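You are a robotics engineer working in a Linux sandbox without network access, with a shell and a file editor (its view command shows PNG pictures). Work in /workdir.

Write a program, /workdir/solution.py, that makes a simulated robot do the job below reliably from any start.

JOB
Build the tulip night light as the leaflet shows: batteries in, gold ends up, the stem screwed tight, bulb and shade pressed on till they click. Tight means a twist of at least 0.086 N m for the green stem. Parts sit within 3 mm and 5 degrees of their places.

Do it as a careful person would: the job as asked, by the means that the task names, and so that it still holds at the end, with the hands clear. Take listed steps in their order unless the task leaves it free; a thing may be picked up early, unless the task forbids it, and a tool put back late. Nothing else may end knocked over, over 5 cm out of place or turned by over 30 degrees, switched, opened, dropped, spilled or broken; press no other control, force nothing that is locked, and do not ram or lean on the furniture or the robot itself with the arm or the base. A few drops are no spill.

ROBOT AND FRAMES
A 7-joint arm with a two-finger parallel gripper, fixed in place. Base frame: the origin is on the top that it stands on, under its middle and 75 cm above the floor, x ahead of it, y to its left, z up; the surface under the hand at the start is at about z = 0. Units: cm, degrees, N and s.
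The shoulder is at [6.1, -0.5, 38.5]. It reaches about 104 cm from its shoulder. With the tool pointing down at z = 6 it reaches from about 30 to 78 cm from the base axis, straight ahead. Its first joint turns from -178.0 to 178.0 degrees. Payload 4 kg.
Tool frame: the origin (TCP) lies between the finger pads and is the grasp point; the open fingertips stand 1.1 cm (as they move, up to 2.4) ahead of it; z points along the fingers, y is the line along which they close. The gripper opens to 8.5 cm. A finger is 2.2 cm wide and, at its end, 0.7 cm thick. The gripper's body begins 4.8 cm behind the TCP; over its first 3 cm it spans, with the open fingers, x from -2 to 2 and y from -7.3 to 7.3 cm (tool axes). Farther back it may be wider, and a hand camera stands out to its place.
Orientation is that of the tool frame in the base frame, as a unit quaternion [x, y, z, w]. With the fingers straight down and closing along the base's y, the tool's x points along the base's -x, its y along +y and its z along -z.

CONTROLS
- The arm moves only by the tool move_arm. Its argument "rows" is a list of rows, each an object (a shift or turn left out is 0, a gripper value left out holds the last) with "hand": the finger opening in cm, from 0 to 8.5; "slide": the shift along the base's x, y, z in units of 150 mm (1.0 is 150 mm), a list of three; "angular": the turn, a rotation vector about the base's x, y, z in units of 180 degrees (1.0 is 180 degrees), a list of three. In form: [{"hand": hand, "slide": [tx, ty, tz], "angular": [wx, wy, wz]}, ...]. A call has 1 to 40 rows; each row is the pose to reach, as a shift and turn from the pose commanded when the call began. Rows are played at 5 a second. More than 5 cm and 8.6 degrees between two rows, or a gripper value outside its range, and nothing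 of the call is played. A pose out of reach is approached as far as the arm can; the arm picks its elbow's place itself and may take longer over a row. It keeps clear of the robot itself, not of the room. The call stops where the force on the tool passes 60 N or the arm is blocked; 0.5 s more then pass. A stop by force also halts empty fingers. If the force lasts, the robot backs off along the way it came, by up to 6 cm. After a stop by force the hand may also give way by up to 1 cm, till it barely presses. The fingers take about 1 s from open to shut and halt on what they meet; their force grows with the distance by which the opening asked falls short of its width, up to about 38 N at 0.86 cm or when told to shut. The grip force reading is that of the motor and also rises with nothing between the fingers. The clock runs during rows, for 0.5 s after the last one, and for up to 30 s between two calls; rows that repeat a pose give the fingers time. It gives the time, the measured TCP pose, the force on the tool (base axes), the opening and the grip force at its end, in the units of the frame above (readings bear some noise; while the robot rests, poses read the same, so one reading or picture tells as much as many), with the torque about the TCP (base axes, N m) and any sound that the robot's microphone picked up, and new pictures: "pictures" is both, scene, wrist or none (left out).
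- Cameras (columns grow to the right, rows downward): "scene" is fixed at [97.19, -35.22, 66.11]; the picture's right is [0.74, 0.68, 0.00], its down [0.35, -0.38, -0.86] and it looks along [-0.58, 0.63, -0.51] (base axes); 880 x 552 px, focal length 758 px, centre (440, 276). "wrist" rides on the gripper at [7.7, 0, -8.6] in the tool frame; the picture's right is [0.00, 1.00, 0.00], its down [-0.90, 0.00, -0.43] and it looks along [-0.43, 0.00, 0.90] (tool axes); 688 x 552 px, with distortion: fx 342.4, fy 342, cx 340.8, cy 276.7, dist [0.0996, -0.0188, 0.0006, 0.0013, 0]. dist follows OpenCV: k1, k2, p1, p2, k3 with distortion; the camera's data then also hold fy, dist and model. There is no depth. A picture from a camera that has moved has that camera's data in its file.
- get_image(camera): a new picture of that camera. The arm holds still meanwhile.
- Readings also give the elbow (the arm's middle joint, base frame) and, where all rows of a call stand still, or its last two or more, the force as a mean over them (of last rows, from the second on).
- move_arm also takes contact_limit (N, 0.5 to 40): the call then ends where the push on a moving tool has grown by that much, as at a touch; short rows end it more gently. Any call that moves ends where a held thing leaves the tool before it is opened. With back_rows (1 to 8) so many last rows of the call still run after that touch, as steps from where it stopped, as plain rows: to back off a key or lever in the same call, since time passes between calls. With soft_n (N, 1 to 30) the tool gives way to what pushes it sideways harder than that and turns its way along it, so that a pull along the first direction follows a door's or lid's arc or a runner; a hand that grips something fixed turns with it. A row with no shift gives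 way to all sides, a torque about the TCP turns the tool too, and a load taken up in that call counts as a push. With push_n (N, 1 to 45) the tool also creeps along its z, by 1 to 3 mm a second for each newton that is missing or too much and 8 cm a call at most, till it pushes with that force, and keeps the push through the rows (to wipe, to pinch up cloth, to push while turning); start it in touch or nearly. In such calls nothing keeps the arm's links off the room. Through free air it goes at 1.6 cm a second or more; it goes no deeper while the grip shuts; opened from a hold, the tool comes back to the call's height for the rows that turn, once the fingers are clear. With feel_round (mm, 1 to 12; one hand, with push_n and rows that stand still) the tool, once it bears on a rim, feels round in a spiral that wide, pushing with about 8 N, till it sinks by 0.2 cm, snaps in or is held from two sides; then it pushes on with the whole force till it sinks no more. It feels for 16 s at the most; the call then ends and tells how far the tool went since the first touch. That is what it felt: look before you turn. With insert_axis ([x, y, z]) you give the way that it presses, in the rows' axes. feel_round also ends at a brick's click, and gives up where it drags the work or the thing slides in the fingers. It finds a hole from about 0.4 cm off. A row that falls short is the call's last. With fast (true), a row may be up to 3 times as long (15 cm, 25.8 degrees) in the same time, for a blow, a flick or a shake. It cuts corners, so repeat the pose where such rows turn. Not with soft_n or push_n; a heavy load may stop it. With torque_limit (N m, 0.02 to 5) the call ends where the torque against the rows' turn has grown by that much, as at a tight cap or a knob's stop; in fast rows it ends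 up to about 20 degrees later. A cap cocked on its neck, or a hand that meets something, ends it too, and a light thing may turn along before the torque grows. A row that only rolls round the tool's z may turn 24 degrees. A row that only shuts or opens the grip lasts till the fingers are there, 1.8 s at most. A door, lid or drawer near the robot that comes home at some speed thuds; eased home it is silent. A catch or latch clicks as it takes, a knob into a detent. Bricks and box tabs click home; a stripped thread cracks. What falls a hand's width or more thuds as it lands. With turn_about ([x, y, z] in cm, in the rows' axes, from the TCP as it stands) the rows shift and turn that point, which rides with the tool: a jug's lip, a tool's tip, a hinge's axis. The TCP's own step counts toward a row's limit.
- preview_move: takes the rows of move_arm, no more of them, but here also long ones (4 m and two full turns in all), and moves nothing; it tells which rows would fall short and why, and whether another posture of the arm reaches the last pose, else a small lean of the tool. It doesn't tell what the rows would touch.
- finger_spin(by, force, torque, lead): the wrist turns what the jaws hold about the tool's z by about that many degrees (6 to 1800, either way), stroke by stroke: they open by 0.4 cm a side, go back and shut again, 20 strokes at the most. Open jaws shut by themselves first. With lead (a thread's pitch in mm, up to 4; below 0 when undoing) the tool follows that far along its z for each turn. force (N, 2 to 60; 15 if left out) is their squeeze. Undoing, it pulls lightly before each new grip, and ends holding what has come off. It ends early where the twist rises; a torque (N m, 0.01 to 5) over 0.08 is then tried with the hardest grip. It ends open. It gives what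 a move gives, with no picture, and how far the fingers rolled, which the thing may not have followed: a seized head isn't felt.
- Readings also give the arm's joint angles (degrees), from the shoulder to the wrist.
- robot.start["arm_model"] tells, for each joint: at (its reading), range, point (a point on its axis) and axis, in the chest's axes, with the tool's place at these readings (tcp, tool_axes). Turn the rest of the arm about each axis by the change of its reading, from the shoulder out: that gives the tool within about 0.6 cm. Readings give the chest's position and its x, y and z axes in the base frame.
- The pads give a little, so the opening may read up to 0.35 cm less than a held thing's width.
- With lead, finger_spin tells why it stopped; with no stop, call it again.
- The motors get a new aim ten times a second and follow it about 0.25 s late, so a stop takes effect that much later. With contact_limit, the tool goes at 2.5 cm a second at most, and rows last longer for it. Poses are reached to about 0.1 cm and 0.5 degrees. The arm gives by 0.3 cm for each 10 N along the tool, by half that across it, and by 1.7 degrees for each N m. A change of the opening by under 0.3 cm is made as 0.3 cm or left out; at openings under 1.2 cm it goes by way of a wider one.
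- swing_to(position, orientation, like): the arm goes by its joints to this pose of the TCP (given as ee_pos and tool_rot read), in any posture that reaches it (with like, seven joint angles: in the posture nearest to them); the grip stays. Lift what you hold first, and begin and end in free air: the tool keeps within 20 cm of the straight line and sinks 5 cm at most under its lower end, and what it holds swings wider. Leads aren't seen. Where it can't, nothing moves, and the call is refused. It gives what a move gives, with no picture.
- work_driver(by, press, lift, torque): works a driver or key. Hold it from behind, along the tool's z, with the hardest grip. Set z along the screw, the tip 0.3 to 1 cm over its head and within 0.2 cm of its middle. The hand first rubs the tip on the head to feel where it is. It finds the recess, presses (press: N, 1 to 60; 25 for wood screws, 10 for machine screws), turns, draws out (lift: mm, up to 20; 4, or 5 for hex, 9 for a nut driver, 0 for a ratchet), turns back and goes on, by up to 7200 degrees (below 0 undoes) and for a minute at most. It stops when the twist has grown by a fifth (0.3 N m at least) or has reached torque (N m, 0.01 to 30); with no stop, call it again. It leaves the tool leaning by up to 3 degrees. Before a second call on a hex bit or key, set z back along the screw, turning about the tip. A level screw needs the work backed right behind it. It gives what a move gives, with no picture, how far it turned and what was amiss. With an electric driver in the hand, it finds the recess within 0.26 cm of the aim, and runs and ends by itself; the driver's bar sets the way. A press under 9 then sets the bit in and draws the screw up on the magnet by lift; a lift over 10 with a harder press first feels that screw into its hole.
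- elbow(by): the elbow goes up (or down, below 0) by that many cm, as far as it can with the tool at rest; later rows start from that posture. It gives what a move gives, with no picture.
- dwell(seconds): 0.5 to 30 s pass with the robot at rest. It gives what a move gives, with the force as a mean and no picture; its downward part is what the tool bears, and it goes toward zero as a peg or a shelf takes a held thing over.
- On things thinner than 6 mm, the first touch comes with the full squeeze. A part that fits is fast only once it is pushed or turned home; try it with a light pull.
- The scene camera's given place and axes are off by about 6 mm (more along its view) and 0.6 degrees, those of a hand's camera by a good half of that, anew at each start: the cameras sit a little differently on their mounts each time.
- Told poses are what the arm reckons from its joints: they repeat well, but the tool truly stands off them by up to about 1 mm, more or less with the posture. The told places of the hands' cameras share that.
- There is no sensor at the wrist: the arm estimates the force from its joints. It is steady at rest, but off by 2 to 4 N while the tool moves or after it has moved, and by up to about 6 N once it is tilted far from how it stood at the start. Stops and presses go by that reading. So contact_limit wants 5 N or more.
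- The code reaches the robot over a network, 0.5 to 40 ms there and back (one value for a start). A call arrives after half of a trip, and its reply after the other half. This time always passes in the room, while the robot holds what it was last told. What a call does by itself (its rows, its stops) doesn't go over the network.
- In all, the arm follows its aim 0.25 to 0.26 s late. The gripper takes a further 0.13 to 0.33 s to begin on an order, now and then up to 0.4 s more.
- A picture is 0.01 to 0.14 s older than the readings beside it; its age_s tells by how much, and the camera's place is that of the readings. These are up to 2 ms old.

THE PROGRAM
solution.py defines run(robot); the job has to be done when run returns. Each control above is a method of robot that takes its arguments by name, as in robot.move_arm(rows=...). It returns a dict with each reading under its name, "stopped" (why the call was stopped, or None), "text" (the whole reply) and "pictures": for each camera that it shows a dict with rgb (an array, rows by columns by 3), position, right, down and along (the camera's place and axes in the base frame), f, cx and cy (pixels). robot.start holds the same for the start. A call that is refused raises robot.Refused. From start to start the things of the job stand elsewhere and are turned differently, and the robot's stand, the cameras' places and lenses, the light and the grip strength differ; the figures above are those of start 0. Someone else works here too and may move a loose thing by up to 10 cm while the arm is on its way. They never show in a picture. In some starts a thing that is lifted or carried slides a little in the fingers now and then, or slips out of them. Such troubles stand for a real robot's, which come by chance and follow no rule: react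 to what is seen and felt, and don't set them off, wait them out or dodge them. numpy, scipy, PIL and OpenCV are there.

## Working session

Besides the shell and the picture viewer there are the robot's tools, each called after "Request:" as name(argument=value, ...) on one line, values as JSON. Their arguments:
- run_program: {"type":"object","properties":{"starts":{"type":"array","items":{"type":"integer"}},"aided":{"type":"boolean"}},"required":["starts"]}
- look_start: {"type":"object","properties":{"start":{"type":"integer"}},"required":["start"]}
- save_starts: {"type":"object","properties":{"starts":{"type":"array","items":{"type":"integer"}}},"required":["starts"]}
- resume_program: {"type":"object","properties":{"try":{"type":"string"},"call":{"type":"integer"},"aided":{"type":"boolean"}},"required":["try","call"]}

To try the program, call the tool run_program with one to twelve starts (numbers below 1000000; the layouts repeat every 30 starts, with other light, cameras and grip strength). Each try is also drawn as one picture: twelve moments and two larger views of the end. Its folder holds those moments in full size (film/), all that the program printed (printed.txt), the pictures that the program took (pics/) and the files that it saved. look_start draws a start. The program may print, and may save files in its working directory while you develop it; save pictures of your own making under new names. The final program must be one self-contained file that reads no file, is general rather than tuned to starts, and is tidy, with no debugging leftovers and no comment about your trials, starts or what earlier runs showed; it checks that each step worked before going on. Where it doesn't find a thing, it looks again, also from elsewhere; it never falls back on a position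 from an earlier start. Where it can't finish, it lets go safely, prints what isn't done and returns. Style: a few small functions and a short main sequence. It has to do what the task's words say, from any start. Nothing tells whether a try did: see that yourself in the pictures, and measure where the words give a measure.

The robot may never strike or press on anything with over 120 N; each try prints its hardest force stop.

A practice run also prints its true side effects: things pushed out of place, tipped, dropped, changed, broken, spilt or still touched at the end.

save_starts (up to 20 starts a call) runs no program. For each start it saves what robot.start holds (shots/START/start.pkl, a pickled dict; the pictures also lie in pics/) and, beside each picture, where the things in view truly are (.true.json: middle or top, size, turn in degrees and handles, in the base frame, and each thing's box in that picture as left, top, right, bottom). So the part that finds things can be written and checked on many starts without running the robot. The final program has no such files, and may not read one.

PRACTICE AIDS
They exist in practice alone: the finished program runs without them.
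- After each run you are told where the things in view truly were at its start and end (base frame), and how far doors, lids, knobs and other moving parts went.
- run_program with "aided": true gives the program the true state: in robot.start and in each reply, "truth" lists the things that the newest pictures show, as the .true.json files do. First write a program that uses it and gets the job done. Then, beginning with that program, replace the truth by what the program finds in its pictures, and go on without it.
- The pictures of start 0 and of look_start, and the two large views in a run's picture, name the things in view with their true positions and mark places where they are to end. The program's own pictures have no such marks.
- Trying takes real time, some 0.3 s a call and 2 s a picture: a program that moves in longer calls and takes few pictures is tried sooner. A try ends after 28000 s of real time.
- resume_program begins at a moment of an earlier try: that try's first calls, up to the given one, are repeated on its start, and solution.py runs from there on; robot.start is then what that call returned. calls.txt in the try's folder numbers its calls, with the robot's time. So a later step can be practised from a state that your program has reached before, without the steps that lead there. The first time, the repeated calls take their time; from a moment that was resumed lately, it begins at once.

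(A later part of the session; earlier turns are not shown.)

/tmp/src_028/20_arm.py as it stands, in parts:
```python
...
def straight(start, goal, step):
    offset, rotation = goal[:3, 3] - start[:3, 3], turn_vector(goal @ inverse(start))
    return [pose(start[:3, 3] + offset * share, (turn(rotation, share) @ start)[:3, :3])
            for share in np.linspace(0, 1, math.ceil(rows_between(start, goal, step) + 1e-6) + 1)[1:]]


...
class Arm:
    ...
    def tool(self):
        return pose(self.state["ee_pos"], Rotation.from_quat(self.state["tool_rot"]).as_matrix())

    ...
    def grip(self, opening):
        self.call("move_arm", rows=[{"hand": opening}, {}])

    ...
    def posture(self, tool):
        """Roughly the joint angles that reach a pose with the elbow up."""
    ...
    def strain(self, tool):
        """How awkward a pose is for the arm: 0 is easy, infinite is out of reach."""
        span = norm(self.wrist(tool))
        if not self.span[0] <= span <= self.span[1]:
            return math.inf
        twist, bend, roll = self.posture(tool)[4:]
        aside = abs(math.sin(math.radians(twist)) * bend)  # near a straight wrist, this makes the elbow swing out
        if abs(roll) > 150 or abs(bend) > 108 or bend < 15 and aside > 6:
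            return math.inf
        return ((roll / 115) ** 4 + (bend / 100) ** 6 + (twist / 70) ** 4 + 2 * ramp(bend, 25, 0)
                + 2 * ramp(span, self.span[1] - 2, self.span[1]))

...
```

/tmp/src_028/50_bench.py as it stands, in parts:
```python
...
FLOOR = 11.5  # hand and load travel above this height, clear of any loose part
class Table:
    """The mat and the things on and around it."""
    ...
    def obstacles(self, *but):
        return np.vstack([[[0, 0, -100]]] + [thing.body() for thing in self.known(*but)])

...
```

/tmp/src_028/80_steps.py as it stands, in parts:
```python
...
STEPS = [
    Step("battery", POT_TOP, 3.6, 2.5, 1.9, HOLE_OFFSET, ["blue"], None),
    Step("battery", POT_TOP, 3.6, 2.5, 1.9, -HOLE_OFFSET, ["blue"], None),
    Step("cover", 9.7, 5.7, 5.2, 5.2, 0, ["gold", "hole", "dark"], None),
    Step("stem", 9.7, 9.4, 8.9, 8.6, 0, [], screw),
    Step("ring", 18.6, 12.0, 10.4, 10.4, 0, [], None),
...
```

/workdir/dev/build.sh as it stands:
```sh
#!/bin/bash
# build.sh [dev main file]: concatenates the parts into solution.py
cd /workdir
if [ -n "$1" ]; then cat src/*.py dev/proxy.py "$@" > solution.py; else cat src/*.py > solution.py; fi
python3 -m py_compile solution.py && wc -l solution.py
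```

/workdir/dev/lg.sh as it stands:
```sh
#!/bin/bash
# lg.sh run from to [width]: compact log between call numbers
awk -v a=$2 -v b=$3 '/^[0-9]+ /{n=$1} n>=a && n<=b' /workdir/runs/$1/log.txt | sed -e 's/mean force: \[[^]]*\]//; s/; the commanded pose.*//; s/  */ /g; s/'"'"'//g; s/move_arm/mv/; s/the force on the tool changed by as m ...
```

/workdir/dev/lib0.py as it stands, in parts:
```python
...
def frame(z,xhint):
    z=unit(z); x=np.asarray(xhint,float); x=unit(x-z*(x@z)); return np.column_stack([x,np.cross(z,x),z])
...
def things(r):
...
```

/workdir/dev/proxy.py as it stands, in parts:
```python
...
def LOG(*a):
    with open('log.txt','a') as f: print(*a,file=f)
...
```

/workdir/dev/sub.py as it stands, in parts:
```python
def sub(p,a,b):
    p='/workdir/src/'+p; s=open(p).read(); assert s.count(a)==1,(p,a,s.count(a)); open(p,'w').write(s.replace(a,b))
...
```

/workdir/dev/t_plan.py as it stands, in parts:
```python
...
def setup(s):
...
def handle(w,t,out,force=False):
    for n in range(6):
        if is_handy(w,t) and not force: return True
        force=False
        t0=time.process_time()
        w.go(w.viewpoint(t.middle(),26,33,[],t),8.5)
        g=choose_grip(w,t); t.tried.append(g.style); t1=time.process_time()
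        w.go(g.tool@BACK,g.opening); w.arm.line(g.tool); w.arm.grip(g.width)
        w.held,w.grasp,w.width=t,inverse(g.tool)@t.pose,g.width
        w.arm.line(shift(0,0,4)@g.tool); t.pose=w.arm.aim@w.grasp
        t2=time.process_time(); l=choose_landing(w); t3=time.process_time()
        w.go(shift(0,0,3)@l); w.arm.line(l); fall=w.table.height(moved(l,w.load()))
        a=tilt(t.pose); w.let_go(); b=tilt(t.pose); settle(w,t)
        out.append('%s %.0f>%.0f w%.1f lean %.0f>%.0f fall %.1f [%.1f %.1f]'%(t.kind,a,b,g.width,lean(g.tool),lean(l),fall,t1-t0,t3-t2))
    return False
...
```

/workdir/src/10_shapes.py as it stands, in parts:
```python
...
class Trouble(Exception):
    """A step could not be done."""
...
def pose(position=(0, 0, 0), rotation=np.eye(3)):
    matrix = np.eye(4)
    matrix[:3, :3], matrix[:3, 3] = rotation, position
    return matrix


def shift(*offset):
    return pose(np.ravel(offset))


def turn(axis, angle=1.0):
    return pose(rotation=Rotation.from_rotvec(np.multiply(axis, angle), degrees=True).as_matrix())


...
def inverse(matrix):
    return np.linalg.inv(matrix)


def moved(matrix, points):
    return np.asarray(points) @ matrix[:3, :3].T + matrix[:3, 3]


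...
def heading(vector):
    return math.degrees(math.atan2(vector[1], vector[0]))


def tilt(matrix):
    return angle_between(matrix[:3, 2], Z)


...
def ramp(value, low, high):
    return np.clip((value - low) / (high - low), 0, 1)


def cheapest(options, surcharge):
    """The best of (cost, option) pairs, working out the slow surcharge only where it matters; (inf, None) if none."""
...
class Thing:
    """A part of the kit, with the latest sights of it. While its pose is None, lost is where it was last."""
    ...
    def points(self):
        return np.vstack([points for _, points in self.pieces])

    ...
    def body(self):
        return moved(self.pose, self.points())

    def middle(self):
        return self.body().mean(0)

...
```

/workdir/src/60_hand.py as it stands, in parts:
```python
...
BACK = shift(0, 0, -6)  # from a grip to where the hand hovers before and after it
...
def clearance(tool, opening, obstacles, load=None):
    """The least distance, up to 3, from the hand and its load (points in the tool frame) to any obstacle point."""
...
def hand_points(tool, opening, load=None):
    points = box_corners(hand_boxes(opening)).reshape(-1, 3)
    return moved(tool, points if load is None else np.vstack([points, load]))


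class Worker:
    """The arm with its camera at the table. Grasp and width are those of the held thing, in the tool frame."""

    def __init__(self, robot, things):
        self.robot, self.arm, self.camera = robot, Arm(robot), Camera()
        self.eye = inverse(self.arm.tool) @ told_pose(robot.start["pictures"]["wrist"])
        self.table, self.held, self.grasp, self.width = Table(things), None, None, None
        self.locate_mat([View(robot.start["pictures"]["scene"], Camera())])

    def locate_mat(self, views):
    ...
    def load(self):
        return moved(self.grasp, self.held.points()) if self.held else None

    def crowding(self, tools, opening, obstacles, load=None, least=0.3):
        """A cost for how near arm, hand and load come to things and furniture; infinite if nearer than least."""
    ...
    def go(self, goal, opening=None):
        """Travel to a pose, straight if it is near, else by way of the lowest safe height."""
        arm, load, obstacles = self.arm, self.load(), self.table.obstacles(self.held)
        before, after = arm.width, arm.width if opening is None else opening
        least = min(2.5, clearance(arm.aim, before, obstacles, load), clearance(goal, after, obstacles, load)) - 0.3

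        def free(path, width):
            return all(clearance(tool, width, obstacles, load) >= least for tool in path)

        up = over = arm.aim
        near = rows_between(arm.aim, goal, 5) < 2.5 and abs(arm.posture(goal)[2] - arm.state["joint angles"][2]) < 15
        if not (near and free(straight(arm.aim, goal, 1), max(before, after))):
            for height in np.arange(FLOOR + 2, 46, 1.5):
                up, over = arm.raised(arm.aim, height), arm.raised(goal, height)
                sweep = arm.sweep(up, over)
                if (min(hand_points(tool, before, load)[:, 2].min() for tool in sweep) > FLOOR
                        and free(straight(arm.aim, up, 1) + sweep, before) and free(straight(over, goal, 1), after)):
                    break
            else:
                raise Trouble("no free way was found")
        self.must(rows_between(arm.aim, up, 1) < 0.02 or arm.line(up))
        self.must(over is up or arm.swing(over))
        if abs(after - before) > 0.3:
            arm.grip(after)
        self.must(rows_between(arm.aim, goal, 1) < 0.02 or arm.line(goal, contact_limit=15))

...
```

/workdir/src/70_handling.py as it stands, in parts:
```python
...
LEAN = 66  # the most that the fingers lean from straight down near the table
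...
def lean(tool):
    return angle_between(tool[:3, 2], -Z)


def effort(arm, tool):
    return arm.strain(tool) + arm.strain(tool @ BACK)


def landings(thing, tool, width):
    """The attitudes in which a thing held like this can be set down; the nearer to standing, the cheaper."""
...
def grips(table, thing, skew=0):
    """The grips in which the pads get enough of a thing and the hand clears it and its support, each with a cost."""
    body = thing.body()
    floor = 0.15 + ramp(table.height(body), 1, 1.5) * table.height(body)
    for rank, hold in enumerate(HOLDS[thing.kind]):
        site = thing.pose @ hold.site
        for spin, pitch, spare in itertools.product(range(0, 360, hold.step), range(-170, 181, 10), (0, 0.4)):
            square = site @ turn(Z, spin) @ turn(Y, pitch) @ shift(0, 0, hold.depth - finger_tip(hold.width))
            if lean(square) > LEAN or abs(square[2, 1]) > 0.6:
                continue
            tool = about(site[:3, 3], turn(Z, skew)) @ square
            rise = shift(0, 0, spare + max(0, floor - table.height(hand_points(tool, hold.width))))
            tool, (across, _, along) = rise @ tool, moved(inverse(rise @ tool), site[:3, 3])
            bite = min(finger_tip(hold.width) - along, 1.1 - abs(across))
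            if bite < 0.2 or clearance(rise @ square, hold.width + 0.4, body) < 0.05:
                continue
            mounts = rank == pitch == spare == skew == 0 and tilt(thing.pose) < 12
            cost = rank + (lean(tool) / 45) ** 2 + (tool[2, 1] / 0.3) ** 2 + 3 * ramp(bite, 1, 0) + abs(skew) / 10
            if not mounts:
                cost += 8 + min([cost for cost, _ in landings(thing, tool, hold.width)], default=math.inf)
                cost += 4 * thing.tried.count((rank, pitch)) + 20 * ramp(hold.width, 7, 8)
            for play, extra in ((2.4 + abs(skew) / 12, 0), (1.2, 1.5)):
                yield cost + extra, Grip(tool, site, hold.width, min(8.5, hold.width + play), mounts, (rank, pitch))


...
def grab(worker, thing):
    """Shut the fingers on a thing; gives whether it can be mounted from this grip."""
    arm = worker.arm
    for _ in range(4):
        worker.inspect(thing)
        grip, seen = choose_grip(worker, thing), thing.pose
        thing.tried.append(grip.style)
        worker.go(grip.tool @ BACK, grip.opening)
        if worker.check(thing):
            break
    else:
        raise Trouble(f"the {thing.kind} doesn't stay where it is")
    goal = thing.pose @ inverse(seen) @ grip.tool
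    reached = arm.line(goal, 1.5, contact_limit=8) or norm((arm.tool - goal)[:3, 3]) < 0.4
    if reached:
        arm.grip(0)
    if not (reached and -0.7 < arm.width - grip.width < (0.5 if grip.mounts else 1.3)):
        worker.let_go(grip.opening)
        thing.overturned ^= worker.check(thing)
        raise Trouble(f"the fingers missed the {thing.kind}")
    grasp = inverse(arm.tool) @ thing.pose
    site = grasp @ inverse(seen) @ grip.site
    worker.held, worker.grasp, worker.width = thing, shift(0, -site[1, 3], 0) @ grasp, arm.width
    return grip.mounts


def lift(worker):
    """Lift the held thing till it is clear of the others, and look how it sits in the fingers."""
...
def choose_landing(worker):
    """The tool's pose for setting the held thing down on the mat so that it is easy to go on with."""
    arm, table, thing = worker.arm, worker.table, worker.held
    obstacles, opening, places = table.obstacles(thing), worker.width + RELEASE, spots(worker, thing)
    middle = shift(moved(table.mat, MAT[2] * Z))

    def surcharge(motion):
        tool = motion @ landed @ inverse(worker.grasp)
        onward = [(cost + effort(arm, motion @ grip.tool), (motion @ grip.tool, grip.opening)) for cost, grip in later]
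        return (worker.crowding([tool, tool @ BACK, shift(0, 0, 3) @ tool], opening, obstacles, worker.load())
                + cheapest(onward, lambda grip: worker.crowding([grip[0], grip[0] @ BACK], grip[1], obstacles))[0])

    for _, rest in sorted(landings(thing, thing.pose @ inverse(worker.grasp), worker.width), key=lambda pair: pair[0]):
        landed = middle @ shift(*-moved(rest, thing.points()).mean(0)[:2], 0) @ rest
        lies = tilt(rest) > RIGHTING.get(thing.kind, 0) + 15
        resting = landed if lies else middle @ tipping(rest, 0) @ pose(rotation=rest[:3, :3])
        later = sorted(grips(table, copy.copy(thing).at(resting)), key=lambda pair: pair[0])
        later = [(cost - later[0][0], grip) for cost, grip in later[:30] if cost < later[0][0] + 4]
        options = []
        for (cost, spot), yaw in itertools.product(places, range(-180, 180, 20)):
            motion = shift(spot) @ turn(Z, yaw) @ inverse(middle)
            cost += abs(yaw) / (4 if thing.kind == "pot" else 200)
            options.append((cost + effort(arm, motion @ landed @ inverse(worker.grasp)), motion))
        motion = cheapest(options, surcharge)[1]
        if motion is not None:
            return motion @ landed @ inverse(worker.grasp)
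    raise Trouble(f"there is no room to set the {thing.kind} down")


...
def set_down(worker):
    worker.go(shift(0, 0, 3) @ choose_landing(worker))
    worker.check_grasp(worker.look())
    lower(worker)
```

```bash
cd /workdir; cat > /tmp/t_cov.py <<'EOF'
exec(open('/workdir/dev/t_plan.py').read())
def scene626():
    w=setup(26); T={t.kind:t for t in w.table.things}
    for t in [t for t in w.table.things if t.kind=='battery']: w.table.things.remove(t)
    for k,p in dict(stem=(70.9,-27.2),bulb=(65.5,-34.8),shade=(72.7,-18.8),ring=(57.1,-33.6)).items():
        if k not in T: T[k]=Thing(k); w.table.things.append(T[k])
        T[k].pose=shift(*p,0.6)@turn(Z,-86)
    t=T['cover']; t.pose=shift(48.4,-24.5,4.0)@turn(Y,180); return w,t
if __name__=='__main__':
  w,t=scene626(); arm=w.arm; obstacles=w.table.obstacles(t); body=t.body(); seen=set()
  for c,g in grips(w.table,t):
    if g.style!=(1,-120) or g.tool[2,3]>3.4: continue
    key=round(heading(g.tool[:3,2]))
    if key in seen: continue
    seen.add(key); way=[g.tool,*straight(g.tool,g.tool@BACK,1.5)]
    print(key,'c %.1f eff %.1f own %.2f crowd %.1f'%(c,effort(arm,g.tool),min(clearance(x,g.opening,body) for x in way),w.crowding(way,g.opening,obstacles)),arm.posture(g.tool).round(0)[3:])
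    G=g
  w.held,w.grasp,w.width=t,inverse(G.tool)@t.pose,G.width
  l=choose_landing(w); print(l[:3,3],lean(l),tilt(l@w.grasp),arm.posture(l).round(0),effort(arm,l))
EOF
python3 /tmp/t_cov.py
```

```text
0 c 40.6 eff inf own 0.25 crowd 0.0 [125.  50. -74.  20.]
15 c 40.6 eff inf own 0.26 crowd 0.0 [115.  73. -62.  10.]
30 c 40.6 eff inf own 0.26 crowd 0.0 [102. -84.  60. 176.]
45 c 40.6 eff inf own 0.25 crowd 0.0 [ 88. -65.  66. 163.]
60 c 40.6 eff inf own 0.26 crowd 0.1 [ 73. -52.  76. 155.]
75 c 40.6 eff inf own 0.26 crowd 1.1 [ 57. -42.  88. 151.]
90 c 40.6 eff inf own 0.25 crowd inf [ 38. -34. 102. 149.]
105 c 40.6 eff inf own 0.26 crowd inf [ 17. -29. 118. 150.]
120 c 40.6 eff inf own 0.26 crowd inf [ 17. -20. 122. 159.]
135 c 40.6 eff inf own 0.25 crowd inf [ 17. -10. 125. 169.]
150 c 40.6 eff inf own 0.26 crowd inf [  17.    0.  126. -180.]
165 c 40.6 eff inf own 0.26 crowd inf [  17.   10.  125. -169.]
180 c 40.6 eff inf own 0.25 crowd inf [  17.   20.  122. -159.]
-165 c 40.6 eff inf own 0.26 crowd inf [  17.   30.  118. -150.]
-150 c 40.6 eff inf own 0.26 crowd inf [  38.   39.  103. -151.]
-135 c 40.6 eff inf own 0.25 crowd inf [  57.   50.   92. -155.]
-120 c 40.6 eff inf own 0.26 crowd inf [  73.   62.   83. -160.]
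-105 c 40.6 eff inf own 0.26 crowd 2.5 [  88.   77.   78. -168.]
-90 c 40.6 eff inf own 0.25 crowd 0.8 [102. -87. -76.   4.]
-75 c 40.6 eff inf own 0.26 crowd 5.5 [115. -69. -77.  -5.]
-60 c 40.6 eff inf own 0.26 crowd 8.1 [125. -49. -83. -12.]
-45 c 40.6 eff inf own 0.25 crowd 0.0 [133. -27. -91. -15.]
-30 c 40.6 eff inf own 0.26 crowd 0.0 [135.   0. -99.   0.]
-15 c 40.6 eff inf own 0.26 crowd 0.0 [133.  27. -90.  17.]
[ 47.4  -22.85   5.05] 59.99999999999996 60.00000000000002 [-57.  77.  -0.  75. -48.  77. -24.] 0.9555621254624156
```

```bash
cd /workdir; cat > /tmp/e5.py <<'EOF'
exec(open('/workdir/dev/sub.py').read())
sub('20_arm.py','''or bend < 15 and aside > 6:''','''or -45 < bend < 15 and aside > 6:''')
sub('20_arm.py','''                + 2 * ramp(span, self.span[1] - 2, self.span[1]))''','''                + 3 * (bend < 0 and aside > 6) + 2 * ramp(span, self.span[1] - 2, self.span[1]))''')
sub('70_handling.py','''                cost += 8 + min([cost for cost, _ in landings(thing, tool, hold.width)], default=math.inf)
                cost += 4 * thing.tried.count((rank, pitch)) + 20 * ramp(hold.width, 7, 8)''','''                gain = min([cost for cost, _ in landings(thing, tool, hold.width)], default=math.inf)
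                cost += 8 + gain * (1 + len(thing.tried) / 2) + 4 * thing.tried.count((rank, pitch))
                cost += 20 * ramp(hold.width, 7, 8)''')
sub('70_handling.py','''        return (worker.crowding([tool, tool @ BACK, shift(0, 0, 3) @ tool], opening, obstacles, worker.load())
                + cheapest(onward, lambda grip: worker.crowding([grip[0], grip[0] @ BACK], grip[1], obstacles))[0])
''','''        cost = cheapest(onward, lambda grip: worker.crowding([grip[0], grip[0] @ BACK], grip[1], obstacles))[0]
        return min(cost, 50) + worker.crowding([tool, tool @ BACK, shift(0, 0, 3) @ tool], opening, obstacles, load)
''')
sub('70_handling.py','''    arm, table, thing = worker.arm, worker.table, worker.held
    obstacles, opening''','''    arm, table, thing, load = worker.arm, worker.table, worker.held, worker.load()
    obstacles, opening''')
sub('70_handling.py','''    raise Trouble(f"there is no room to set the {thing.kind} down")''','''    return worker.taken''')
sub('70_handling.py','''so that it is easy to go on with."""''','''where it is easy to go on with, else where it was."""''')
sub('70_handling.py','''    worker.held, worker.grasp, worker.width = thing, shift(0, -site[1, 3], 0) @ grasp, arm.width
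''','''    worker.held, worker.taken = thing, arm.aim
    worker.grasp, worker.width = shift(0, -site[1, 3], 0) @ grasp, arm.width
''')
sub('60_hand.py','''    """The arm with its camera at the table. Grasp and width are those of the held thing, in the tool frame."""''','''    """The arm and its camera at the table. Of a held thing it keeps the pose in the tool frame (grasp),
    the width and the tool's pose when it was taken."""''')
sub('60_hand.py','''        self.table, self.held, self.grasp, self.width = Table(things), None, None, None''','''        self.table = Table(things)
        self.held = self.grasp = self.width = self.taken = None''')
sub('60_hand.py','''            for height in np.arange(FLOOR + 2, 46, 1.5):''','''            for least, height in itertools.product((least, min(least, 0.25)), np.arange(FLOOR + 2, 46, 1.5)):''')
EOF
python3 /tmp/e5.py; sed -i 's/gain = min(\[cost/outcome = min([cost/; s/8 + gain \* /8 + outcome * /' src/70_handling.py; dev/build.sh;  awk 'length>120{print FILENAME": "FNR": "length}' src/*.py; sed -i 's/w.held,w.grasp,w.width=t,inverse(g.tool)@t.pose,g.width/w.held,w.grasp,w.width,w.taken=t,inverse(g.tool)@t.pose,g.width,g.tool/' dev/t_plan.py
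cat > /tmp/t_cov2.py <<'EOF'
__name__='x'
exec(open('/tmp/t_cov.py').read())
for p in ((48.4,-24.5,4.0),(54.1,-3.6,4.0),(39.6,10.6,3.4)):
    w,t=scene626(); t.pose=shift(*p)@turn(Y,180); t.tried=[(0,0),(0,0)]; out=[]; print(handle(w,t,out),out,flush=True)
EOF
(timeout 550 python3 /tmp/t_cov2.py & timeout 550 bash /tmp/lie.sh cover '180*Y' 26 0 1 2 3; wait)
```

```text
1427 solution.py
True ['cover 180>60 w8.0 lean 60>60 fall 0.4 [2.8 1.6]']
True ['cover 180>60 w8.0 lean 60>60 fall 0.5 [2.0 1.7]']
True ['cover 180>180 w8.0 lean 30>30 fall 0.0 [3.1 7.0]', 'cover 180>60 w8.0 lean 60>60 fall 0.5 [3.2 1.5]']
cover 180*Y: 26 cover 180>180@10>10 | cover 180>60@60>60 fall 0.5;0 cover 180>180@0>0 | cover 180>60@60>60 fall 0.5;1 cover 180>180@20>20 | cover 180>60@60>60 fall 0.4;2 cover 180>180@0>0 | cover 180>60@60>60 fall 0.4;3 cover 180>180@20>20 | cover 180>60@60>60 fall 0.5;
```

```bash
cd /workdir; cat > dev/m6.py <<'EOF'

_run2=run
def run(robot):
    G=globals(); _mount=mount; del STEPS[3:]
    def overturn(w):
        t=next(t for t in w.table.things if t.kind=='cover'); _l,_g=landings,grips
        def fake(thing,tool,width):
            if tilt(thing.pose)>12: yield from _l(thing,tool,width); return
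            for a in (-105,105):
                rest=pose(rotation=(turn(tool[:3,1],a)@thing.pose)[:3,:3]); rest[2,3]=-moved(rest,thing.points())[:,2].min()
                hand=rest@inverse(thing.pose)@tool; fall=max(0,0.15-hand_points(hand,8.5)[:,2].min())
                if lean(hand)<LEAN and fall<1.5: yield fall,shift(0,0,fall)@rest
        try:
            for n in range(3):
                G['landings']=fake; G['grips']=lambda *a:((c,g) for c,g in _g(*a) if g.style[0]==1 and c<1000)
                try: grab(w,t); lift(w); set_down(w); print('FAULT overturned'); break
                except Trouble as e:
                    print('inject',e); G['landings']=_l; G['grips']=lambda *a:((c,g) for c,g in _g(*a) if not g.mounts)
                    grab(w,t); lift(w); set_down(w)
        finally: G['landings'],G['grips']=_l,_g
        t.overturned=False; t.tried=[(0,0)]; t.lost,t.pose=t.middle(),None; LOG('  FAULT done')
    def m(w,lamp,step):
        if step.kind=='cover': overturn(w)
        return _mount(w,lamp,step)
    G['mount']=m
    _run2(robot)
EOF
dev/build.sh dev/m2.py dev/m6.py
```

```text
1529 solution.py
```

Request:
run_program(starts=[1,2,5,6,0,12], aided=true)

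```text
start 1: the program ran to its end; ended at 348 s after 161 calls; force stops 0; side effects: none; picture: runs/030_start1/film.png
truly, at the start (base frame, cm): cream lamp pot middle [46.3, -23.2, 5.5], turned -49.0 degrees; blue battery middle [53.9, 1.2, 3.1], turned -32.0 degrees; blue battery middle [50.1, -3.6, 3.1], turned 147.0 degrees; brown battery cover middle [41.6, 12.4, 2.3], turned -157.0 degrees; green leaf ring middle [73.0, -35.2, 3.2], turned 115.0 degrees; green stem middle [52.6, -33.4, 5.6], turned -46.0 degrees; white bulb middle [65.3, -13.5, 2.1], turned -149.0 degrees; purple tulip shade middle [37.5, -17.7, 3.3], turned -83.0 degrees
truly, at the end (base frame, cm): cream lamp pot middle [46.5, -23.1, 5.5], turned -47.0 degrees; brown battery cover middle [46.5, -23.1, 7.5], turned 109.0 degrees; green leaf ring middle [73.0, -35.2, 3.2], turned 115.0 degrees; green stem middle [52.6, -33.4, 5.6], turned -46.0 degrees; white bulb middle [65.3, -13.5, 2.1], turned -149.0 degrees; purple tulip shade middle [37.5, -17.7, 3.3], turned -83.0 degrees; brown work mat middle [52.8, -13.2, 0.3], turned -44.0 degrees; battery stand middle [37.8, -4.2, 1.5], turned -44.0 degrees; top white drawer unit drawer middle [52.3, -35.4, -11.1], slid to 0.0 (shut 0.0, open 47.5); night light leaflet middle [76.6, 5.9, 13.3], turned -45.0 degrees
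truly, parts that move: top white drawer unit drawer slides from 0 (shut) to 475 (open) mm: 0 at the start, 0 to 0 on the way, 0 at the end; trolley castor turns from 0 (shut) to 360 (open) degrees: 0 at the start, 0 to 0 on the way, 0 at the end; trolley wheel turns from 0 (shut) to 360 (open) degrees: 0 at the start, 0 to 0 on the way, 0 at the end; trolley castor turns from 0 (shut) to 360 (open) degrees: 0 at the start, 0 to 0 on the way, 0 at the end; trolley wheel turns from 0 (shut) to 360 (open) degrees: 0 at the start, 0 to 0 on the way, 0 at the end; trolley castor turns from 0 (shut) to 360 (open) degrees: 0 at the start, 0 to 0 on the way, 0 at the end; trolley wheel turns from 0 (shut) to 360 (open) degrees: 0 at the start, 0 to 0 on the way, 0 at the end
FAULT overturned
the fingers missed the cover
The night light is built.
time 348.0 calls 161

start 2: the program ran to its end; ended at 723 s after 317 calls; force stops 0; side effects: none; picture: runs/030_start2/film.png
truly, at the start (base frame, cm): cream lamp pot middle [63.0, 30.5, 5.5], turned 72.0 degrees; blue battery middle [49.5, 25.0, 3.1], turned -8.0 degrees; blue battery middle [44.7, 38.1, 3.1], turned -151.0 degrees; brown battery cover middle [25.9, 39.7, 2.3], turned 131.0 degrees; green leaf ring middle [39.3, 16.5, 3.8], turned -40.0 degrees; green stem middle [41.9, 26.6, 5.6], turned 39.0 degrees; white bulb middle [74.0, 40.5, 2.1], turned 157.0 degrees; purple tulip shade middle [51.8, 13.8, 3.3], turned 47.0 degrees; brown work mat middle [49.6, 28.8, 0.3], turned 0.0 degrees; battery stand middle [32.6, 24.7, 1.5], turned 0.0 degrees
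truly, at the end (base frame, cm): cream lamp pot middle [63.0, 30.5, 5.5], turned 72.0 degrees; blue battery middle [62.3, 28.4, 5.0], turned 15.0 degrees; blue battery middle [63.6, 32.5, 5.0], turned -155.0 degrees; brown battery cover middle [47.2, 35.2, 2.3], turned 142.0 degrees; green leaf ring middle [39.3, 16.5, 3.8], turned -40.0 degrees; green stem middle [41.9, 26.6, 5.6], turned 39.0 degrees; white bulb middle [74.0, 40.5, 2.1], turned 157.0 degrees; purple tulip shade middle [51.8, 13.8, 3.3], turned 47.0 degrees; brown work mat middle [49.6, 28.8, 0.3], turned 0.0 degrees; battery stand middle [32.6, 24.7, 1.5], turned 0.0 degrees; night light leaflet middle [49.3, 57.5, 13.3], turned 1.0 degrees
truly, parts that move: trolley castor turns from 0 (shut) to 360 (open) degrees: 0 at the start, 0 to 0 on the way, 0 at the end; trolley wheel turns from 0 (shut) to 360 (open) degrees: 0 at the start, 0 to 0 on the way, 0 at the end; trolley wheel turns from 0 (shut) to 360 (open) degrees: 0 at the start, 0 to 0 on the way, 0 at the end; trolley wheel turns from 0 (shut) to 360 (open) degrees: 0 at the start, 0 to 0 on the way, 0 at the end
FAULT overturned
the cover doesn't stay where it is
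the fingers missed the cover
the cover doesn't stay where it is
the fingers missed the cover
the cover doesn't stay where it is
the fingers missed the cover
the arm stopped on its way: stopped in row 6: the force on the tool changed by as much as was asked; the commanded pose now lies on the row's line, as far along as the tool got
the arm stopped on its way: stopped in row 6: the force on the tool changed by as much as was asked; the commanded pose now lies on the row's line, as far along as the tool got
the arm stopped on its way: stopped in row 6: the force on the tool changed by as much as was asked; the commanded pose now lies on the row's line, as far along as the tool got
the arm stopped on its way: stopped in row 6: the force on the tool changed by as much as was asked; the commanded pose now lies on the row's line, as far along as the tool got
the arm stopped on its way: stopped in row 6: the force on the tool changed by as much as was asked; the commanded pose now lies on the row's line, as far along as the tool got
the arm stopped on its way: stopped in row 6: the force on the tool changed by as much as was asked; the commanded pose now lies on the row's line, as far along as the tool got
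the arm stopped on its way: stopped in row 6: the force on the tool changed by as much as was asked; the commanded pose now lies on the row's line, as far along as the tool got
the arm stopped on its way: stopped in row 6: the force on the tool changed by as much as was asked; the commanded pose now lies on the row's line, as far along as the tool got
the arm stopped on its way: stopped in row 6: the force on the tool changed by as much as was asked; the commanded pose now lies on the row's line, as far along as the tool got
Stopped because the cover could not be mounted. Not mounted: cover.
time 722.9 calls 316

start 5: the program ran to its end; ended at 367 s after 189 calls; force stops 0; side effects: none; picture: runs/030_start5/film.png
truly, at the start (base frame, cm): cream lamp pot middle [32.3, -12.3, 5.5], turned 152.0 degrees; blue battery middle [49.4, -18.6, 3.1], turned -38.0 degrees; blue battery middle [63.4, -6.1, 3.1], turned 35.0 degrees; brown battery cover middle [43.1, 4.7, 2.3], turned 177.0 degrees; green leaf ring middle [46.1, -11.5, 3.8], turned 133.0 degrees; green stem middle [41.4, -22.0, 5.6], turned -61.0 degrees; white bulb middle [56.9, -11.0, 2.1], turned -76.0 degrees; purple tulip shade middle [66.7, -20.7, 3.3], turned 99.0 degrees; brown work mat middle [48.9, -10.1, 0.3], turned -45.0 degrees; night light leaflet middle [70.3, 11.0, 13.3], turned -46.0 degrees; battery stand middle [34.1, -0.8, 1.5], turned -45.0 degrees
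truly, at the end (base frame, cm): cream lamp pot middle [38.8, -15.6, 5.4], turned 152.0 degrees; brown battery cover middle [38.8, -15.6, 7.5], turned 141.0 degrees; green leaf ring middle [46.1, -11.5, 3.8], turned 133.0 degrees; green stem middle [41.4, -22.0, 5.6], turned -61.0 degrees; white bulb middle [56.9, -11.4, 2.1], turned -78.0 degrees; purple tulip shade middle [66.7, -20.7, 3.2], turned 99.0 degrees; brown work mat middle [48.9, -10.1, 0.3], turned -45.0 degrees; battery stand middle [34.1, -0.8, 1.5], turned -45.0 degrees; night light leaflet middle [70.3, 11.0, 13.3], turned -46.0 degrees
truly, parts that move: trolley castor turns from 0 (shut) to 360 (open) degrees: 0 at the start, 0 to 0 on the way, 0 at the end; trolley wheel turns from 0 (shut) to 360 (open) degrees: 0 at the start, 0 to 0 on the way, 0 at the end; trolley wheel turns from 0 (shut) to 360 (open) degrees: 0 at the start, 0 to 0 on the way, 0 at the end; trolley wheel turns from 0 (shut) to 360 (open) degrees: 0 at the start, 0 to 0 on the way, 0 at the end; trolley castor turns from 0 (shut) to 360 (open) degrees: 0 at the start, 0 to 0 on the way, 0 at the end; trolley castor turns from 0 (shut) to 360 (open) degrees: 0 at the start, 0 to 0 on the way, 0 at the end
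FAULT overturned
the fingers missed the cover
the fingers missed the cover
The night light is built.
time 366.9 calls 187

start 6: the program ran to its end; ended at 792 s after 390 calls; force stops 0; side effects: none; picture: runs/030_start6/film.png
truly, at the start (base frame, cm): cream lamp pot middle [56.9, -24.8, 5.5], turned -44.0 degrees; blue battery middle [49.3, -28.3, 3.1], turned 139.0 degrees; blue battery middle [46.1, 10.2, 3.1], turned -14.0 degrees; brown battery cover middle [50.3, 3.4, 2.3], turned -46.0 degrees; green leaf ring middle [58.0, -4.5, 3.8], turned -178.0 degrees; green stem middle [61.6, -41.9, 5.6], turned 157.0 degrees; white bulb middle [52.8, -13.1, 2.1], turned -45.0 degrees; purple tulip shade middle [79.1, -22.6, 3.3], turned -168.0 degrees; brown work mat middle [55.6, -15.1, 0.3], turned -46.0 degrees; battery stand middle [40.9, -5.7, 1.5], turned -46.0 degrees; night light leaflet middle [73.8, 8.8, 13.3], turned -45.0 degrees
truly, at the end (base frame, cm): cream lamp pot middle [56.9, -24.8, 5.5], turned -44.0 degrees; blue battery middle [55.5, -23.3, 5.0], turned 54.0 degrees; blue battery middle [58.4, -26.4, 5.0], turned -146.0 degrees; brown battery cover middle [68.8, -5.2, 2.3], turned 90.0 degrees; green leaf ring middle [60.0, -9.2, 1.9], turned -152.0 degrees; green stem middle [61.6, -41.9, 5.6], turned 157.0 degrees; white bulb middle [52.8, -13.1, 2.1], turned -45.0 degrees; purple tulip shade middle [79.1, -22.6, 3.3], turned -168.0 degrees; night light leaflet middle [73.8, 8.8, 13.3], turned -45.0 degrees; brown work mat middle [55.6, -15.1, 0.3], turned -46.0 degrees; battery stand middle [40.9, -5.7, 1.5], turned -46.0 degrees; dark brown hand towel middle [98.2, -36.3, 1.3], its own corners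 [[113.4, -39.8, 0.3], [86.3, -52.9, 0.4], [93.3, -52.9, 0.4], [113.8, -43.1, 0.9]], 27% lying open
truly, parts that move: trolley castor turns from 0 (shut) to 360 (open) degrees: 0 at the start, 0 to 0 on the way, 0 at the end; trolley wheel turns from 0 (shut) to 360 (open) degrees: 0 at the start, 0 to 0 on the way, 0 at the end; trolley castor turns from 0 (shut) to 360 (open) degrees: 0 at the start, 0 to 0 on the way, 0 at the end; trolley castor turns from 0 (shut) to 360 (open) degrees: 0 at the start, 0 to 0 on the way, 0 at the end
FAULT overturned
the fingers missed the cover
the arm stopped on its way: stopped in row 4: the held thing left the tool; the commanded pose is now the measured one
the cover slipped out of the fingers
the arm stopped on its way: stopped in row 4: the held thing left the tool; the commanded pose is now the measured one
the cover slipped out of the fingers
the fingers missed the cover
Stopped because the cover could not be mounted. Not mounted: cover.
time 791.7 calls 389

start 0: the program ran to its end; ended at 177 s after 82 calls; force stops 0; side effects: none; picture: runs/030_start0/film.png
truly, at the start (base frame, cm): cream lamp pot middle [48.6, 27.1, 5.5], turned 172.0 degrees; blue battery middle [15.3, 33.9, 2.5], turned -42.0 degrees; blue battery middle [62.4, 27.7, 3.1], turned -103.0 degrees; brown battery cover middle [27.0, 38.5, 2.3], turned -27.0 degrees; green leaf ring middle [36.3, 14.7, 3.8], turned 6.0 degrees; green stem middle [50.8, 38.1, 5.6], turned 37.0 degrees; white bulb middle [60.0, 36.2, 2.1], turned 171.0 degrees; purple tulip shade middle [70.5, 43.6, 3.3], turned -76.0 degrees
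truly, at the end (base frame, cm): cream lamp pot middle [48.6, 27.1, 5.4], turned 172.0 degrees; blue battery middle [46.5, 27.4, 5.0], turned -89.0 degrees; blue battery middle [50.7, 26.9, 5.0], turned -89.0 degrees; brown battery cover middle [27.1, 38.6, 2.3], turned -21.0 degrees; green leaf ring middle [36.3, 14.7, 3.8], turned 6.0 degrees; green stem middle [50.8, 38.1, 5.6], turned 37.0 degrees; white bulb middle [60.0, 36.2, 2.1], turned 171.0 degrees; purple tulip shade middle [70.5, 43.6, 3.2], turned -76.0 degrees; battery stand middle [31.0, 25.5, 1.5], turned 0.0 degrees; brown work mat middle [48.0, 29.5, 0.3], turned 0.0 degrees; night light leaflet middle [50.0, 57.5, 13.3], turned 0.0 degrees; toy panda middle [16.5, 64.0, 5.0], turned 0.0 degrees; green toy stand middle [16.5, 63.4, 0.9], turned 3.0 degrees; yellow toy chick middle [10.0, 62.2, 2.5], turned 10.0 degrees; purple toy tulip middle [5.2, 67.2, 2.0], turned 9.0 degrees; cream trolley middle [-7.5, 43.8, 38.2], turned 0.0 degrees
truly, parts that move: trolley castor turns from 0 (shut) to 360 (open) degrees: 0 at the start, 0 to 0 on the way, 0 at the end; trolley wheel turns from 0 (shut) to 360 (open) degrees: 0 at the start, 0 to 0 on the way, 0 at the end; trolley castor turns from 0 (shut) to 360 (open) degrees: 0 at the start, 0 to 0 on the way, 0 at the end; trolley wheel turns from 0 (shut) to 360 (open) degrees: 0 at the start, 0 to 0 on the way, 0 at the end; trolley castor turns from 0 (shut) to 360 (open) degrees: 0 at the start, 0 to 0 on the way, 0 at the end; trolley wheel turns from 0 (shut) to 360 (open) degrees: 0 at the start, 0 to 0 on the way, 0 at the end
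inject the arm stopped on its way: stopped in row 4: the held thing left the tool; the commanded pose is now the measured one
Stopped because the cover slipped out of the fingers. Not mounted: cover.
time 177.3 calls 82

start 12: the program ran to its end; ended at 645 s after 305 calls; force stops 0; side effects: none; picture: runs/030_start12/film.png
truly, at the start (base frame, cm): cream lamp pot middle [40.1, -20.4, 5.5], turned 151.0 degrees; blue battery middle [44.5, -28.5, 3.1], turned 60.0 degrees; blue battery middle [49.0, -23.9, 3.1], turned -138.0 degrees; brown battery cover middle [59.7, -3.3, 2.3], turned -47.0 degrees; green leaf ring middle [69.1, -34.0, 3.8], turned -133.0 degrees; green stem middle [52.8, -21.5, 5.6], turned -162.0 degrees; white bulb middle [58.6, -16.8, 2.1], turned -152.0 degrees; purple tulip shade middle [66.2, -22.0, 3.3], turned -47.0 degrees; cream trolley middle [25.7, 36.3, 38.2], turned -45.0 degrees; battery stand middle [37.6, -5.2, 1.5], turned -43.0 degrees; toy panda middle [56.9, 33.6, 5.0], turned -45.0 degrees; trolley castor middle [19.3, 17.0, 2.8], turned to 0.0 degrees (shut 0.0, open 360.0); trolley wheel middle [19.0, 16.6, 1.5], turned to 0.0 degrees (shut 0.0, open 360.0); green toy stand middle [56.5, 33.2, 0.9], turned -42.0 degrees; yellow toy chick middle [51.0, 36.9, 2.5], turned -35.0 degrees; brown work mat middle [52.8, -13.9, 0.3], turned -43.0 degrees
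truly, at the end (base frame, cm): cream lamp pot middle [40.1, -20.4, 5.5], turned 151.0 degrees; blue battery middle [42.0, -21.5, 5.0], turned 69.0 degrees; blue battery middle [38.3, -19.3, 5.0], turned -172.0 degrees; brown battery cover middle [61.9, -13.6, 2.3], turned -174.0 degrees; green leaf ring middle [69.1, -34.0, 3.8], turned -133.0 degrees; green stem middle [52.8, -21.5, 5.6], turned -162.0 degrees; white bulb middle [58.3, -17.3, 2.1], turned -150.0 degrees; purple tulip shade middle [66.2, -22.0, 3.3], turned -47.0 degrees; brown work mat middle [52.8, -13.9, 0.3], turned -43.0 degrees; night light leaflet middle [79.0, 4.1, 13.3], turned -45.0 degrees; battery stand middle [37.6, -5.2, 1.5], turned -43.0 degrees
truly, parts that move: trolley castor turns from 0 (shut) to 360 (open) degrees: 0 at the start, 0 to 0 on the way, 0 at the end; trolley wheel turns from 0 (shut) to 360 (open) degrees: 0 at the start, 0 to 0 on the way, 0 at the end
FAULT overturned
the fingers missed the cover
the fingers missed the cover
the fingers missed the cover
the fingers missed the cover
the fingers missed the cover
the fingers missed the cover
the fingers missed the cover
the fingers missed the cover
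the fingers missed the cover
the fingers missed the cover
the fingers missed the cover
the fingers missed the cover
the fingers missed the cover
the fingers missed the cover
the fingers missed the cover
Stopped because the cover could not be mounted. Not mounted: cover.
time 644.5 calls 304
```

```bash
cd /workdir; for s in 2 12 6; do echo == $s; sed -n '/FAULT done/,$p' runs/030_start$s/log.txt | grep "TROUBLE\|>> choose_grip\|>> inspect.*cover\|>> set_down\|>> update.*cover" | sed 's/  */ /g; s/\[[0-9.]*s\]//; s/cover //; s/'"'"'//g' | cut -c1-125 | head -28; done
```

```text
== 2
 >> inspect ([47.26 34.96 2.3 ] tilt 0.0 ERR [ 0.06 -0.24 0. ] true tilt 180, ov 0.51) 
 >> choose_grip (cover, mounts, lean 0, w, 3.05, 5.449999999999999, [47.26 34.96 5.5 ]) 
 >> update (False, [47.17 35.25 2.97] tilt 6.1 ERR [-0.03 0.05 0.67] true tilt 180, ov 0.55) 
 >> inspect ([47.24 35.28 3.82] tilt 1.4 ERR [0.04 0.08 1.52] true tilt 180, ov 0.60) 
 >> choose_grip (cover, mounts, lean 1, w, 3.05, 5.449999999999999, [47.28 35.35 7.02]) 
 >> update (False, [47.11 35.23 3.17] tilt 7.8 ERR [-0.09 0.03 0.87] true tilt 180, ov 0.55) 
 >> inspect ([47.23 35.27 3.78] tilt 1.9 ERR [0.03 0.07 1.48] true tilt 180, ov 0.60) 
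 >> choose_grip (cover, mounts, lean 2, w, 3.05, 5.449999999999999, [47.29 35.35 6.98]) 
 >> update (False, [47.02 35.13 3.09] tilt 5.9 ERR [-0.18 -0.07 0.79] true tilt 180, ov 0.53) 
 >> inspect ([47.27 35.28 3.74] tilt 2.9 ERR [0.07 0.08 1.44] true tilt 180, ov 0.55) 
 >> choose_grip (cover, mounts, lean 3, w, 3.05, 5.449999999999999, [47.37 35.41 6.94]) 
 >> update (False, [46.95 35.12 3.1 ] tilt 3.6 ERR [-0.25 -0.08 0.8 ] true tilt 180, ov 0.53) 
 >> inspect ([47.25 35.29 3.81] tilt 1.7 ERR [0.05 0.09 1.51] true tilt 180, ov 0.57) 
 >> choose_grip (cover, mounts, lean 2, w, 3.05, 5.449999999999999, [47.31 35.36 7.01]) 
 >> update (False, [46.98 35.12 3.09] tilt 4.2 ERR [-0.22 -0.08 0.79] true tilt 180, ov 0.53) 
 >> inspect ([47.25 35.28 3.74] tilt 3.6 ERR [0.05 0.08 1.44] true tilt 180, ov 0.54) 
 >> choose_grip (cover, mounts, lean 4, w, 3.05, 5.449999999999999, [47.36 35.45 6.94]) 
 >> update (True, [47.24 35.26 3.85] tilt 0.8 ERR [0.04 0.06 1.55] true tilt 180, ov 0.62) 
 >> update (False, [47.12 35.2 3.18] tilt 7.9 ERR [-0.08 0. 0.88] true tilt 180, ov 0.55) 
 >> inspect ([47.25 35.26 3.78] tilt 2.3 ERR [0.05 0.06 1.48] true tilt 180, ov 0.57) 
 >> choose_grip (cover, mounts, lean 2, w, 3.05, 5.449999999999999, [47.29 35.38 6.98]) 
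 >> update (False, [47.09 35.19 3.14] tilt 7.1 ERR [-0.11 -0.01 0.84] true tilt 180, ov 0.53) 
 >> inspect ([47.23 35.25 3.84] tilt 0.3 ERR [0.03 0.05 1.54] true tilt 180, ov 0.59) 
 >> choose_grip (cover, mounts, lean 0, w, 3.05, 5.449999999999999, [47.24 35.26 7.04]) 
 >> update (False, [47.14 35.26 3.17] tilt 8.7 ERR [-0.06 0.06 0.87] true tilt 180, ov 0.54) 
 >> inspect ([47.23 35.28 3.75] tilt 2.2 ERR [0.03 0.08 1.45] true tilt 180, ov 0.57) 
 >> choose_grip (cover, mounts, lean 2, w, 3.05, 5.449999999999999, [47.29 35.38 6.95]) 
 >> update (False, [47.04 35.18 3.13] tilt 7.3 ERR [-0.16 -0.02 0.83] true tilt 180, ov 0.53) 
== 12
 >> inspect ([ 61.54 -13.87 2.3 ] tilt 0.0 ERR [-0.36 -0.27 0. ] true tilt 180, ov 0.49) 
 >> choose_grip (cover, mounts, lean 0, w, 3.05, 5.449999999999999, [ 61.54 -13.87 5.5 ]) 
 >> update (False, [ 61.76 -13.41 3.05] tilt 5.7 ERR [-0.14 0.19 0.75] true tilt 180, ov 0.54) 
 >> inspect ([ 61.62 -13.44 3.35] tilt 4.5 ERR [-0.28 0.16 1.05] true tilt 180, ov 0.57) 
 >> choose_grip (cover, mounts, lean 4, w, 3.05, 5.449999999999999, [ 61.85 -13.55 6.54]) 
 >> update (True, [ 61.79 -13.47 3.87] tilt 0.7 ERR [-0.11 0.13 1.57] true tilt 180, ov 0.61) 
 >> update (False, [ 61.41 -13.26 3.02] tilt 6.8 ERR [-0.49 0.34 0.72] true tilt 180, ov 0.57) 
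 >> inspect ([ 61.26 -13.23 2.3 ] tilt 0.0 ERR [-0.64 0.37 0. ] true tilt 180, ov 0.56) 
 >> choose_grip (cover, mounts, lean 0, w, 3.05, 5.449999999999999, [ 61.26 -13.23 5.5 ]) 
 >> update (True, [ 61.45 -13.33 3.59] tilt 4.3 ERR [-0.45 0.27 1.29] true tilt 180, ov 0.62) 
 >> update (False, [ 61.75 -13.49 3.77] tilt 2.2 ERR [-0.15 0.11 1.47] true tilt 180, ov 0.59) 
 >> inspect ([ 61.76 -13.48 3.79] tilt 2.1 ERR [-0.14 0.12 1.49] true tilt 180, ov 0.61) 
 >> choose_grip (cover, mounts, lean 2, w, 3.05, 5.449999999999999, [ 61.86 -13.52 6.99]) 
 >> update (True, [ 61.76 -13.48 3.83] tilt 1.1 ERR [-0.14 0.12 1.53] true tilt 180, ov 0.61) 
 >> update (True, [ 61.42 -13.32 3.71] tilt 5.7 ERR [-0.48 0.28 1.41] true tilt 180, ov 0.63) 
 >> inspect ([ 61.75 -13.47 2.3 ] tilt 180.0 ERR [-0.15 0.13 -0. ] true tilt 180, ov 0.79) 
 >> choose_grip (cover, RESTAGE, lean 60, w, 8.0, 8.5, [ 61.61 -13.43 3.19]) 
 >> update (True, [ 61.73 -13.45 2.3 ] tilt 180.0 ERR [-0.17 0.15 -0. ] true tilt 180, ov 0.77) 
 >> update (True, [ 61.69 -13.42 2.3 ] tilt 180.0 ERR [-0.21 0.18 -0. ] true tilt 180, ov 0.81) 
 >> inspect ([ 61.75 -13.43 3.81] tilt 0.5 ERR [-0.15 0.17 1.51] true tilt 180, ov 0.62) 
 >> choose_grip (cover, mounts, lean 1, w, 3.05, 5.449999999999999, [ 61.77 -13.45 7.01]) 
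 >> update (True, [ 61.76 -13.45 3.82] tilt 0.8 ERR [-0.14 0.15 1.52] true tilt 180, ov 0.62) 
 >> update (True, [ 61.77 -13.47 3.87] tilt 0.2 ERR [-0.13 0.13 1.57] true tilt 180, ov 0.62) 
 >> inspect ([ 61.77 -13.48 2.3 ] tilt 180.0 ERR [-0.13 0.12 0. ] true tilt 180, ov 0.80) 
 >> choose_grip (cover, RESTAGE, lean 60, w, 8.0, 8.5, [ 61.62 -13.44 3.19]) 
 >> update (True, [ 61.73 -13.44 2.3 ] tilt 180.0 ERR [-0.17 0.16 -0. ] true tilt 180, ov 0.78) 
 >> update (True, [ 61.68 -13.4 2.3 ] tilt 180.0 ERR [-0.22 0.2 -0. ] true tilt 180, ov 0.80) 
 >> inspect ([ 61.74 -13.43 3.81] tilt 0.6 ERR [-0.16 0.17 1.51] true tilt 180, ov 0.63) 
== 6
 >> inspect ([55.9 -3.3 4.11] tilt 11.9 ERR [0. 0.2 1.41] true tilt 162, ov 0.83) 
 >> choose_grip (cover, mounts, lean 12, w, 3.05, 5.449999999999999, [55.68 -2.68 7.24]) 
 >> update (True, [55.9 -3.21 4.12] tilt 15.6 ERR [-0. 0.29 1.42] true tilt 162, ov 0.80) 
 >> update (True, [55.89 -3.19 4.09] tilt 16.7 ERR [-0.01 0.31 1.39] true tilt 162, ov 0.80) 
 >> inspect ([56.04 -3.63 2.58] tilt 163.3 ERR [ 0.14 -0.13 -0.12] true tilt 162, ov 0.88) 
 >> choose_grip (cover, RESTAGE, lean 43, w, 8.0, 8.5, [56. -3.52 3.47]) 
 >> update (True, [56.03 -3.67 2.56] tilt 161.7 ERR [ 0.13 -0.17 -0.14] true tilt 162, ov 0.84) 
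 >> set_down 
 >> inspect ([56.65 -3.83 2.9 ] tilt 15.7 ERR [ 0.15 -0.33 -0.6 ] true tilt 19, ov 0.96) 
 >> choose_grip (cover, RESTAGE, lean 6, w, 3.05, 5.449999999999999, [56.35 -3.36 6.04]) 
 >> update (True, [56.65 -3.56 3.48] tilt 18.2 ERR [ 0.15 -0.06 -0.02] true tilt 19, ov 0.97) 
 >> set_down 
 >> inspect ([56.89 -4.09 3.44] tilt 19.0 ERR [ 0.09 -0.09 -0.06] true tilt 19, ov 0.96) 
 >> choose_grip (cover, RESTAGE, lean 1, w, 3.05, 5.449999999999999, [56.59 -3.81 6.57]) 
 >> update (True, [56.9 -4.07 3.47] tilt 18.6 ERR [ 0.1 -0.07 -0.03] true tilt 19, ov 0.97) 
 >> set_down 
 >> inspect ([56.77 -3.78 3.43] tilt 18.7 ERR [ 0.07 -0.08 -0.07] true tilt 19, ov 0.95) 
 >> choose_grip (cover, RESTAGE, lean 9, w, 3.05, 5.449999999999999, [56.4 -3.16 6.53]) 
 >> update (True, [56.77 -3.77 3.38] tilt 18.0 ERR [ 0.07 -0.07 -0.12] true tilt 19, ov 0.97) 
 >> set_down 
 >> inspect ([58.41 -7.59 3.31] tilt 12.3 ERR [ 0.31 -0.29 -0.49] true tilt 25, ov 0.68) 
 >> choose_grip (cover, RESTAGE, lean 18, w, 3.05, 5.449999999999999, [58.27 -7.88 6.39]) 
 >> update (True, [58.18 -7.37 3.71] tilt 24.4 ERR [ 0.08 -0.07 -0.09] true tilt 25, ov 0.96) 
 >> set_down 
 >> inspect ([57.03 -4.22 3.52] tilt 19.7 ERR [ 0.13 -0.12 0.02] true tilt 20, ov 0.95) 
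 >> choose_grip (cover, RESTAGE, lean 4, w, 3.05, 5.449999999999999, [56.82 -3.79 6.63]) 
 >> update (True, [57.01 -4.22 3.49] tilt 19.9 ERR [ 0.11 -0.12 -0.01] true tilt 20, ov 0.97) 
 >> set_down 
```

```bash
cd /workdir; dev/lg.sh 030_start0 70 82 220
```

```text
70 swing_to {} t154 [30.56 36.65 15. ] F [-1.1, -2.9, -1.1] w8.47 q [32, 51, -1, 96, -40, 61, -34] 
71 mv {rows: 4, cl: 15} t158 [30.54 36.65 7.07] F [0.0, -1.2, 1.5] w8.47 q [31, 60, -3, 95, -42, 54, -28] 
72 picture
 >> update (True, cover [27.1 38.61 2.3 ] tilt 0.0 ERR [ 0.1 0.11 -0. ] true tilt 0, ov 0.88) 
73 mv {rows: 5, cl: 8} t161 [27.19 38.53 2.43] F [1.4, -2.4, 0.7] w8.47 q [33, 66, -6, 96, -45, 46, -26] 
74 mv {rows: 2} t162 [27.21 38.52 2.48] F [1.8, -2.9, 0.6] w8.02 q [33, 66, -6, 97, -45, 46, -26] 
75 mv {rows: 4} t164 [27.16 38.51 6.4 ] F [-0.6, -2.0, -1.6] w6.88 q [33, 60, -5, 98, -44, 49, -28] stopped in row 4: the held thing left the tool
76 mv {rows: 5} t165 [27.17 38.54 16.53] F [0.9, -1.3, -2.8] w0.00 q [34, 48, -4, 100, -41, 58, -36] 
77 swing_to {} t168 [30.59 38.81 17.09] F [-0.1, -1.4, -0.6] w0.00 q [58, 37, 1, 102, -1, 40, -56] 
78 picture
 >> search (cover NONE [[27.1, 38.6, 2.3]], lead 0.00, , 3, ALOFT) 
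 >> search (cover [27.04 38.59 2.16] tilt 0.4 ERR [-0.06 -0.01 -0.14] true tilt 0, lead 0.58, ov 0.96, 3, ) 
 >> inspect (cover [27.14 38.66 2.3 ] tilt 0.0 ERR [ 0.04 0.06 -0. ] true tilt 0, ov 0.98) 
 >> choose_grip (cover, RESTAGE, lean 10, w, 3.05, 5.449999999999999, [27.46 38.66 5.47]) 
79 mv {rows: 2} t172 [30.61 38.79 17.1 ] F [0.1, -1.5, -0.6] w5.43 q [58, 37, 1, 102, -1, 40, -56] 
80 mv {rows: 4, cl: 15} t176 [28.46 38.67 11.39] F [2.3, -0.3, 0.5] w5.43 q [51, 46, -5, 100, -7, 40, -49] 
81 picture
 !! check_grasp TROUBLE the cover slipped out of the fingers
 !! mount TROUBLE the cover slipped out of the fingers
82 mv {rows: 3} t177 [28.5 38.66 14.38] F [1.3, 0.4, -2.3] w5.43 q [51, 42, -5, 100, -6, 44, -50] 
 >> recover 
```

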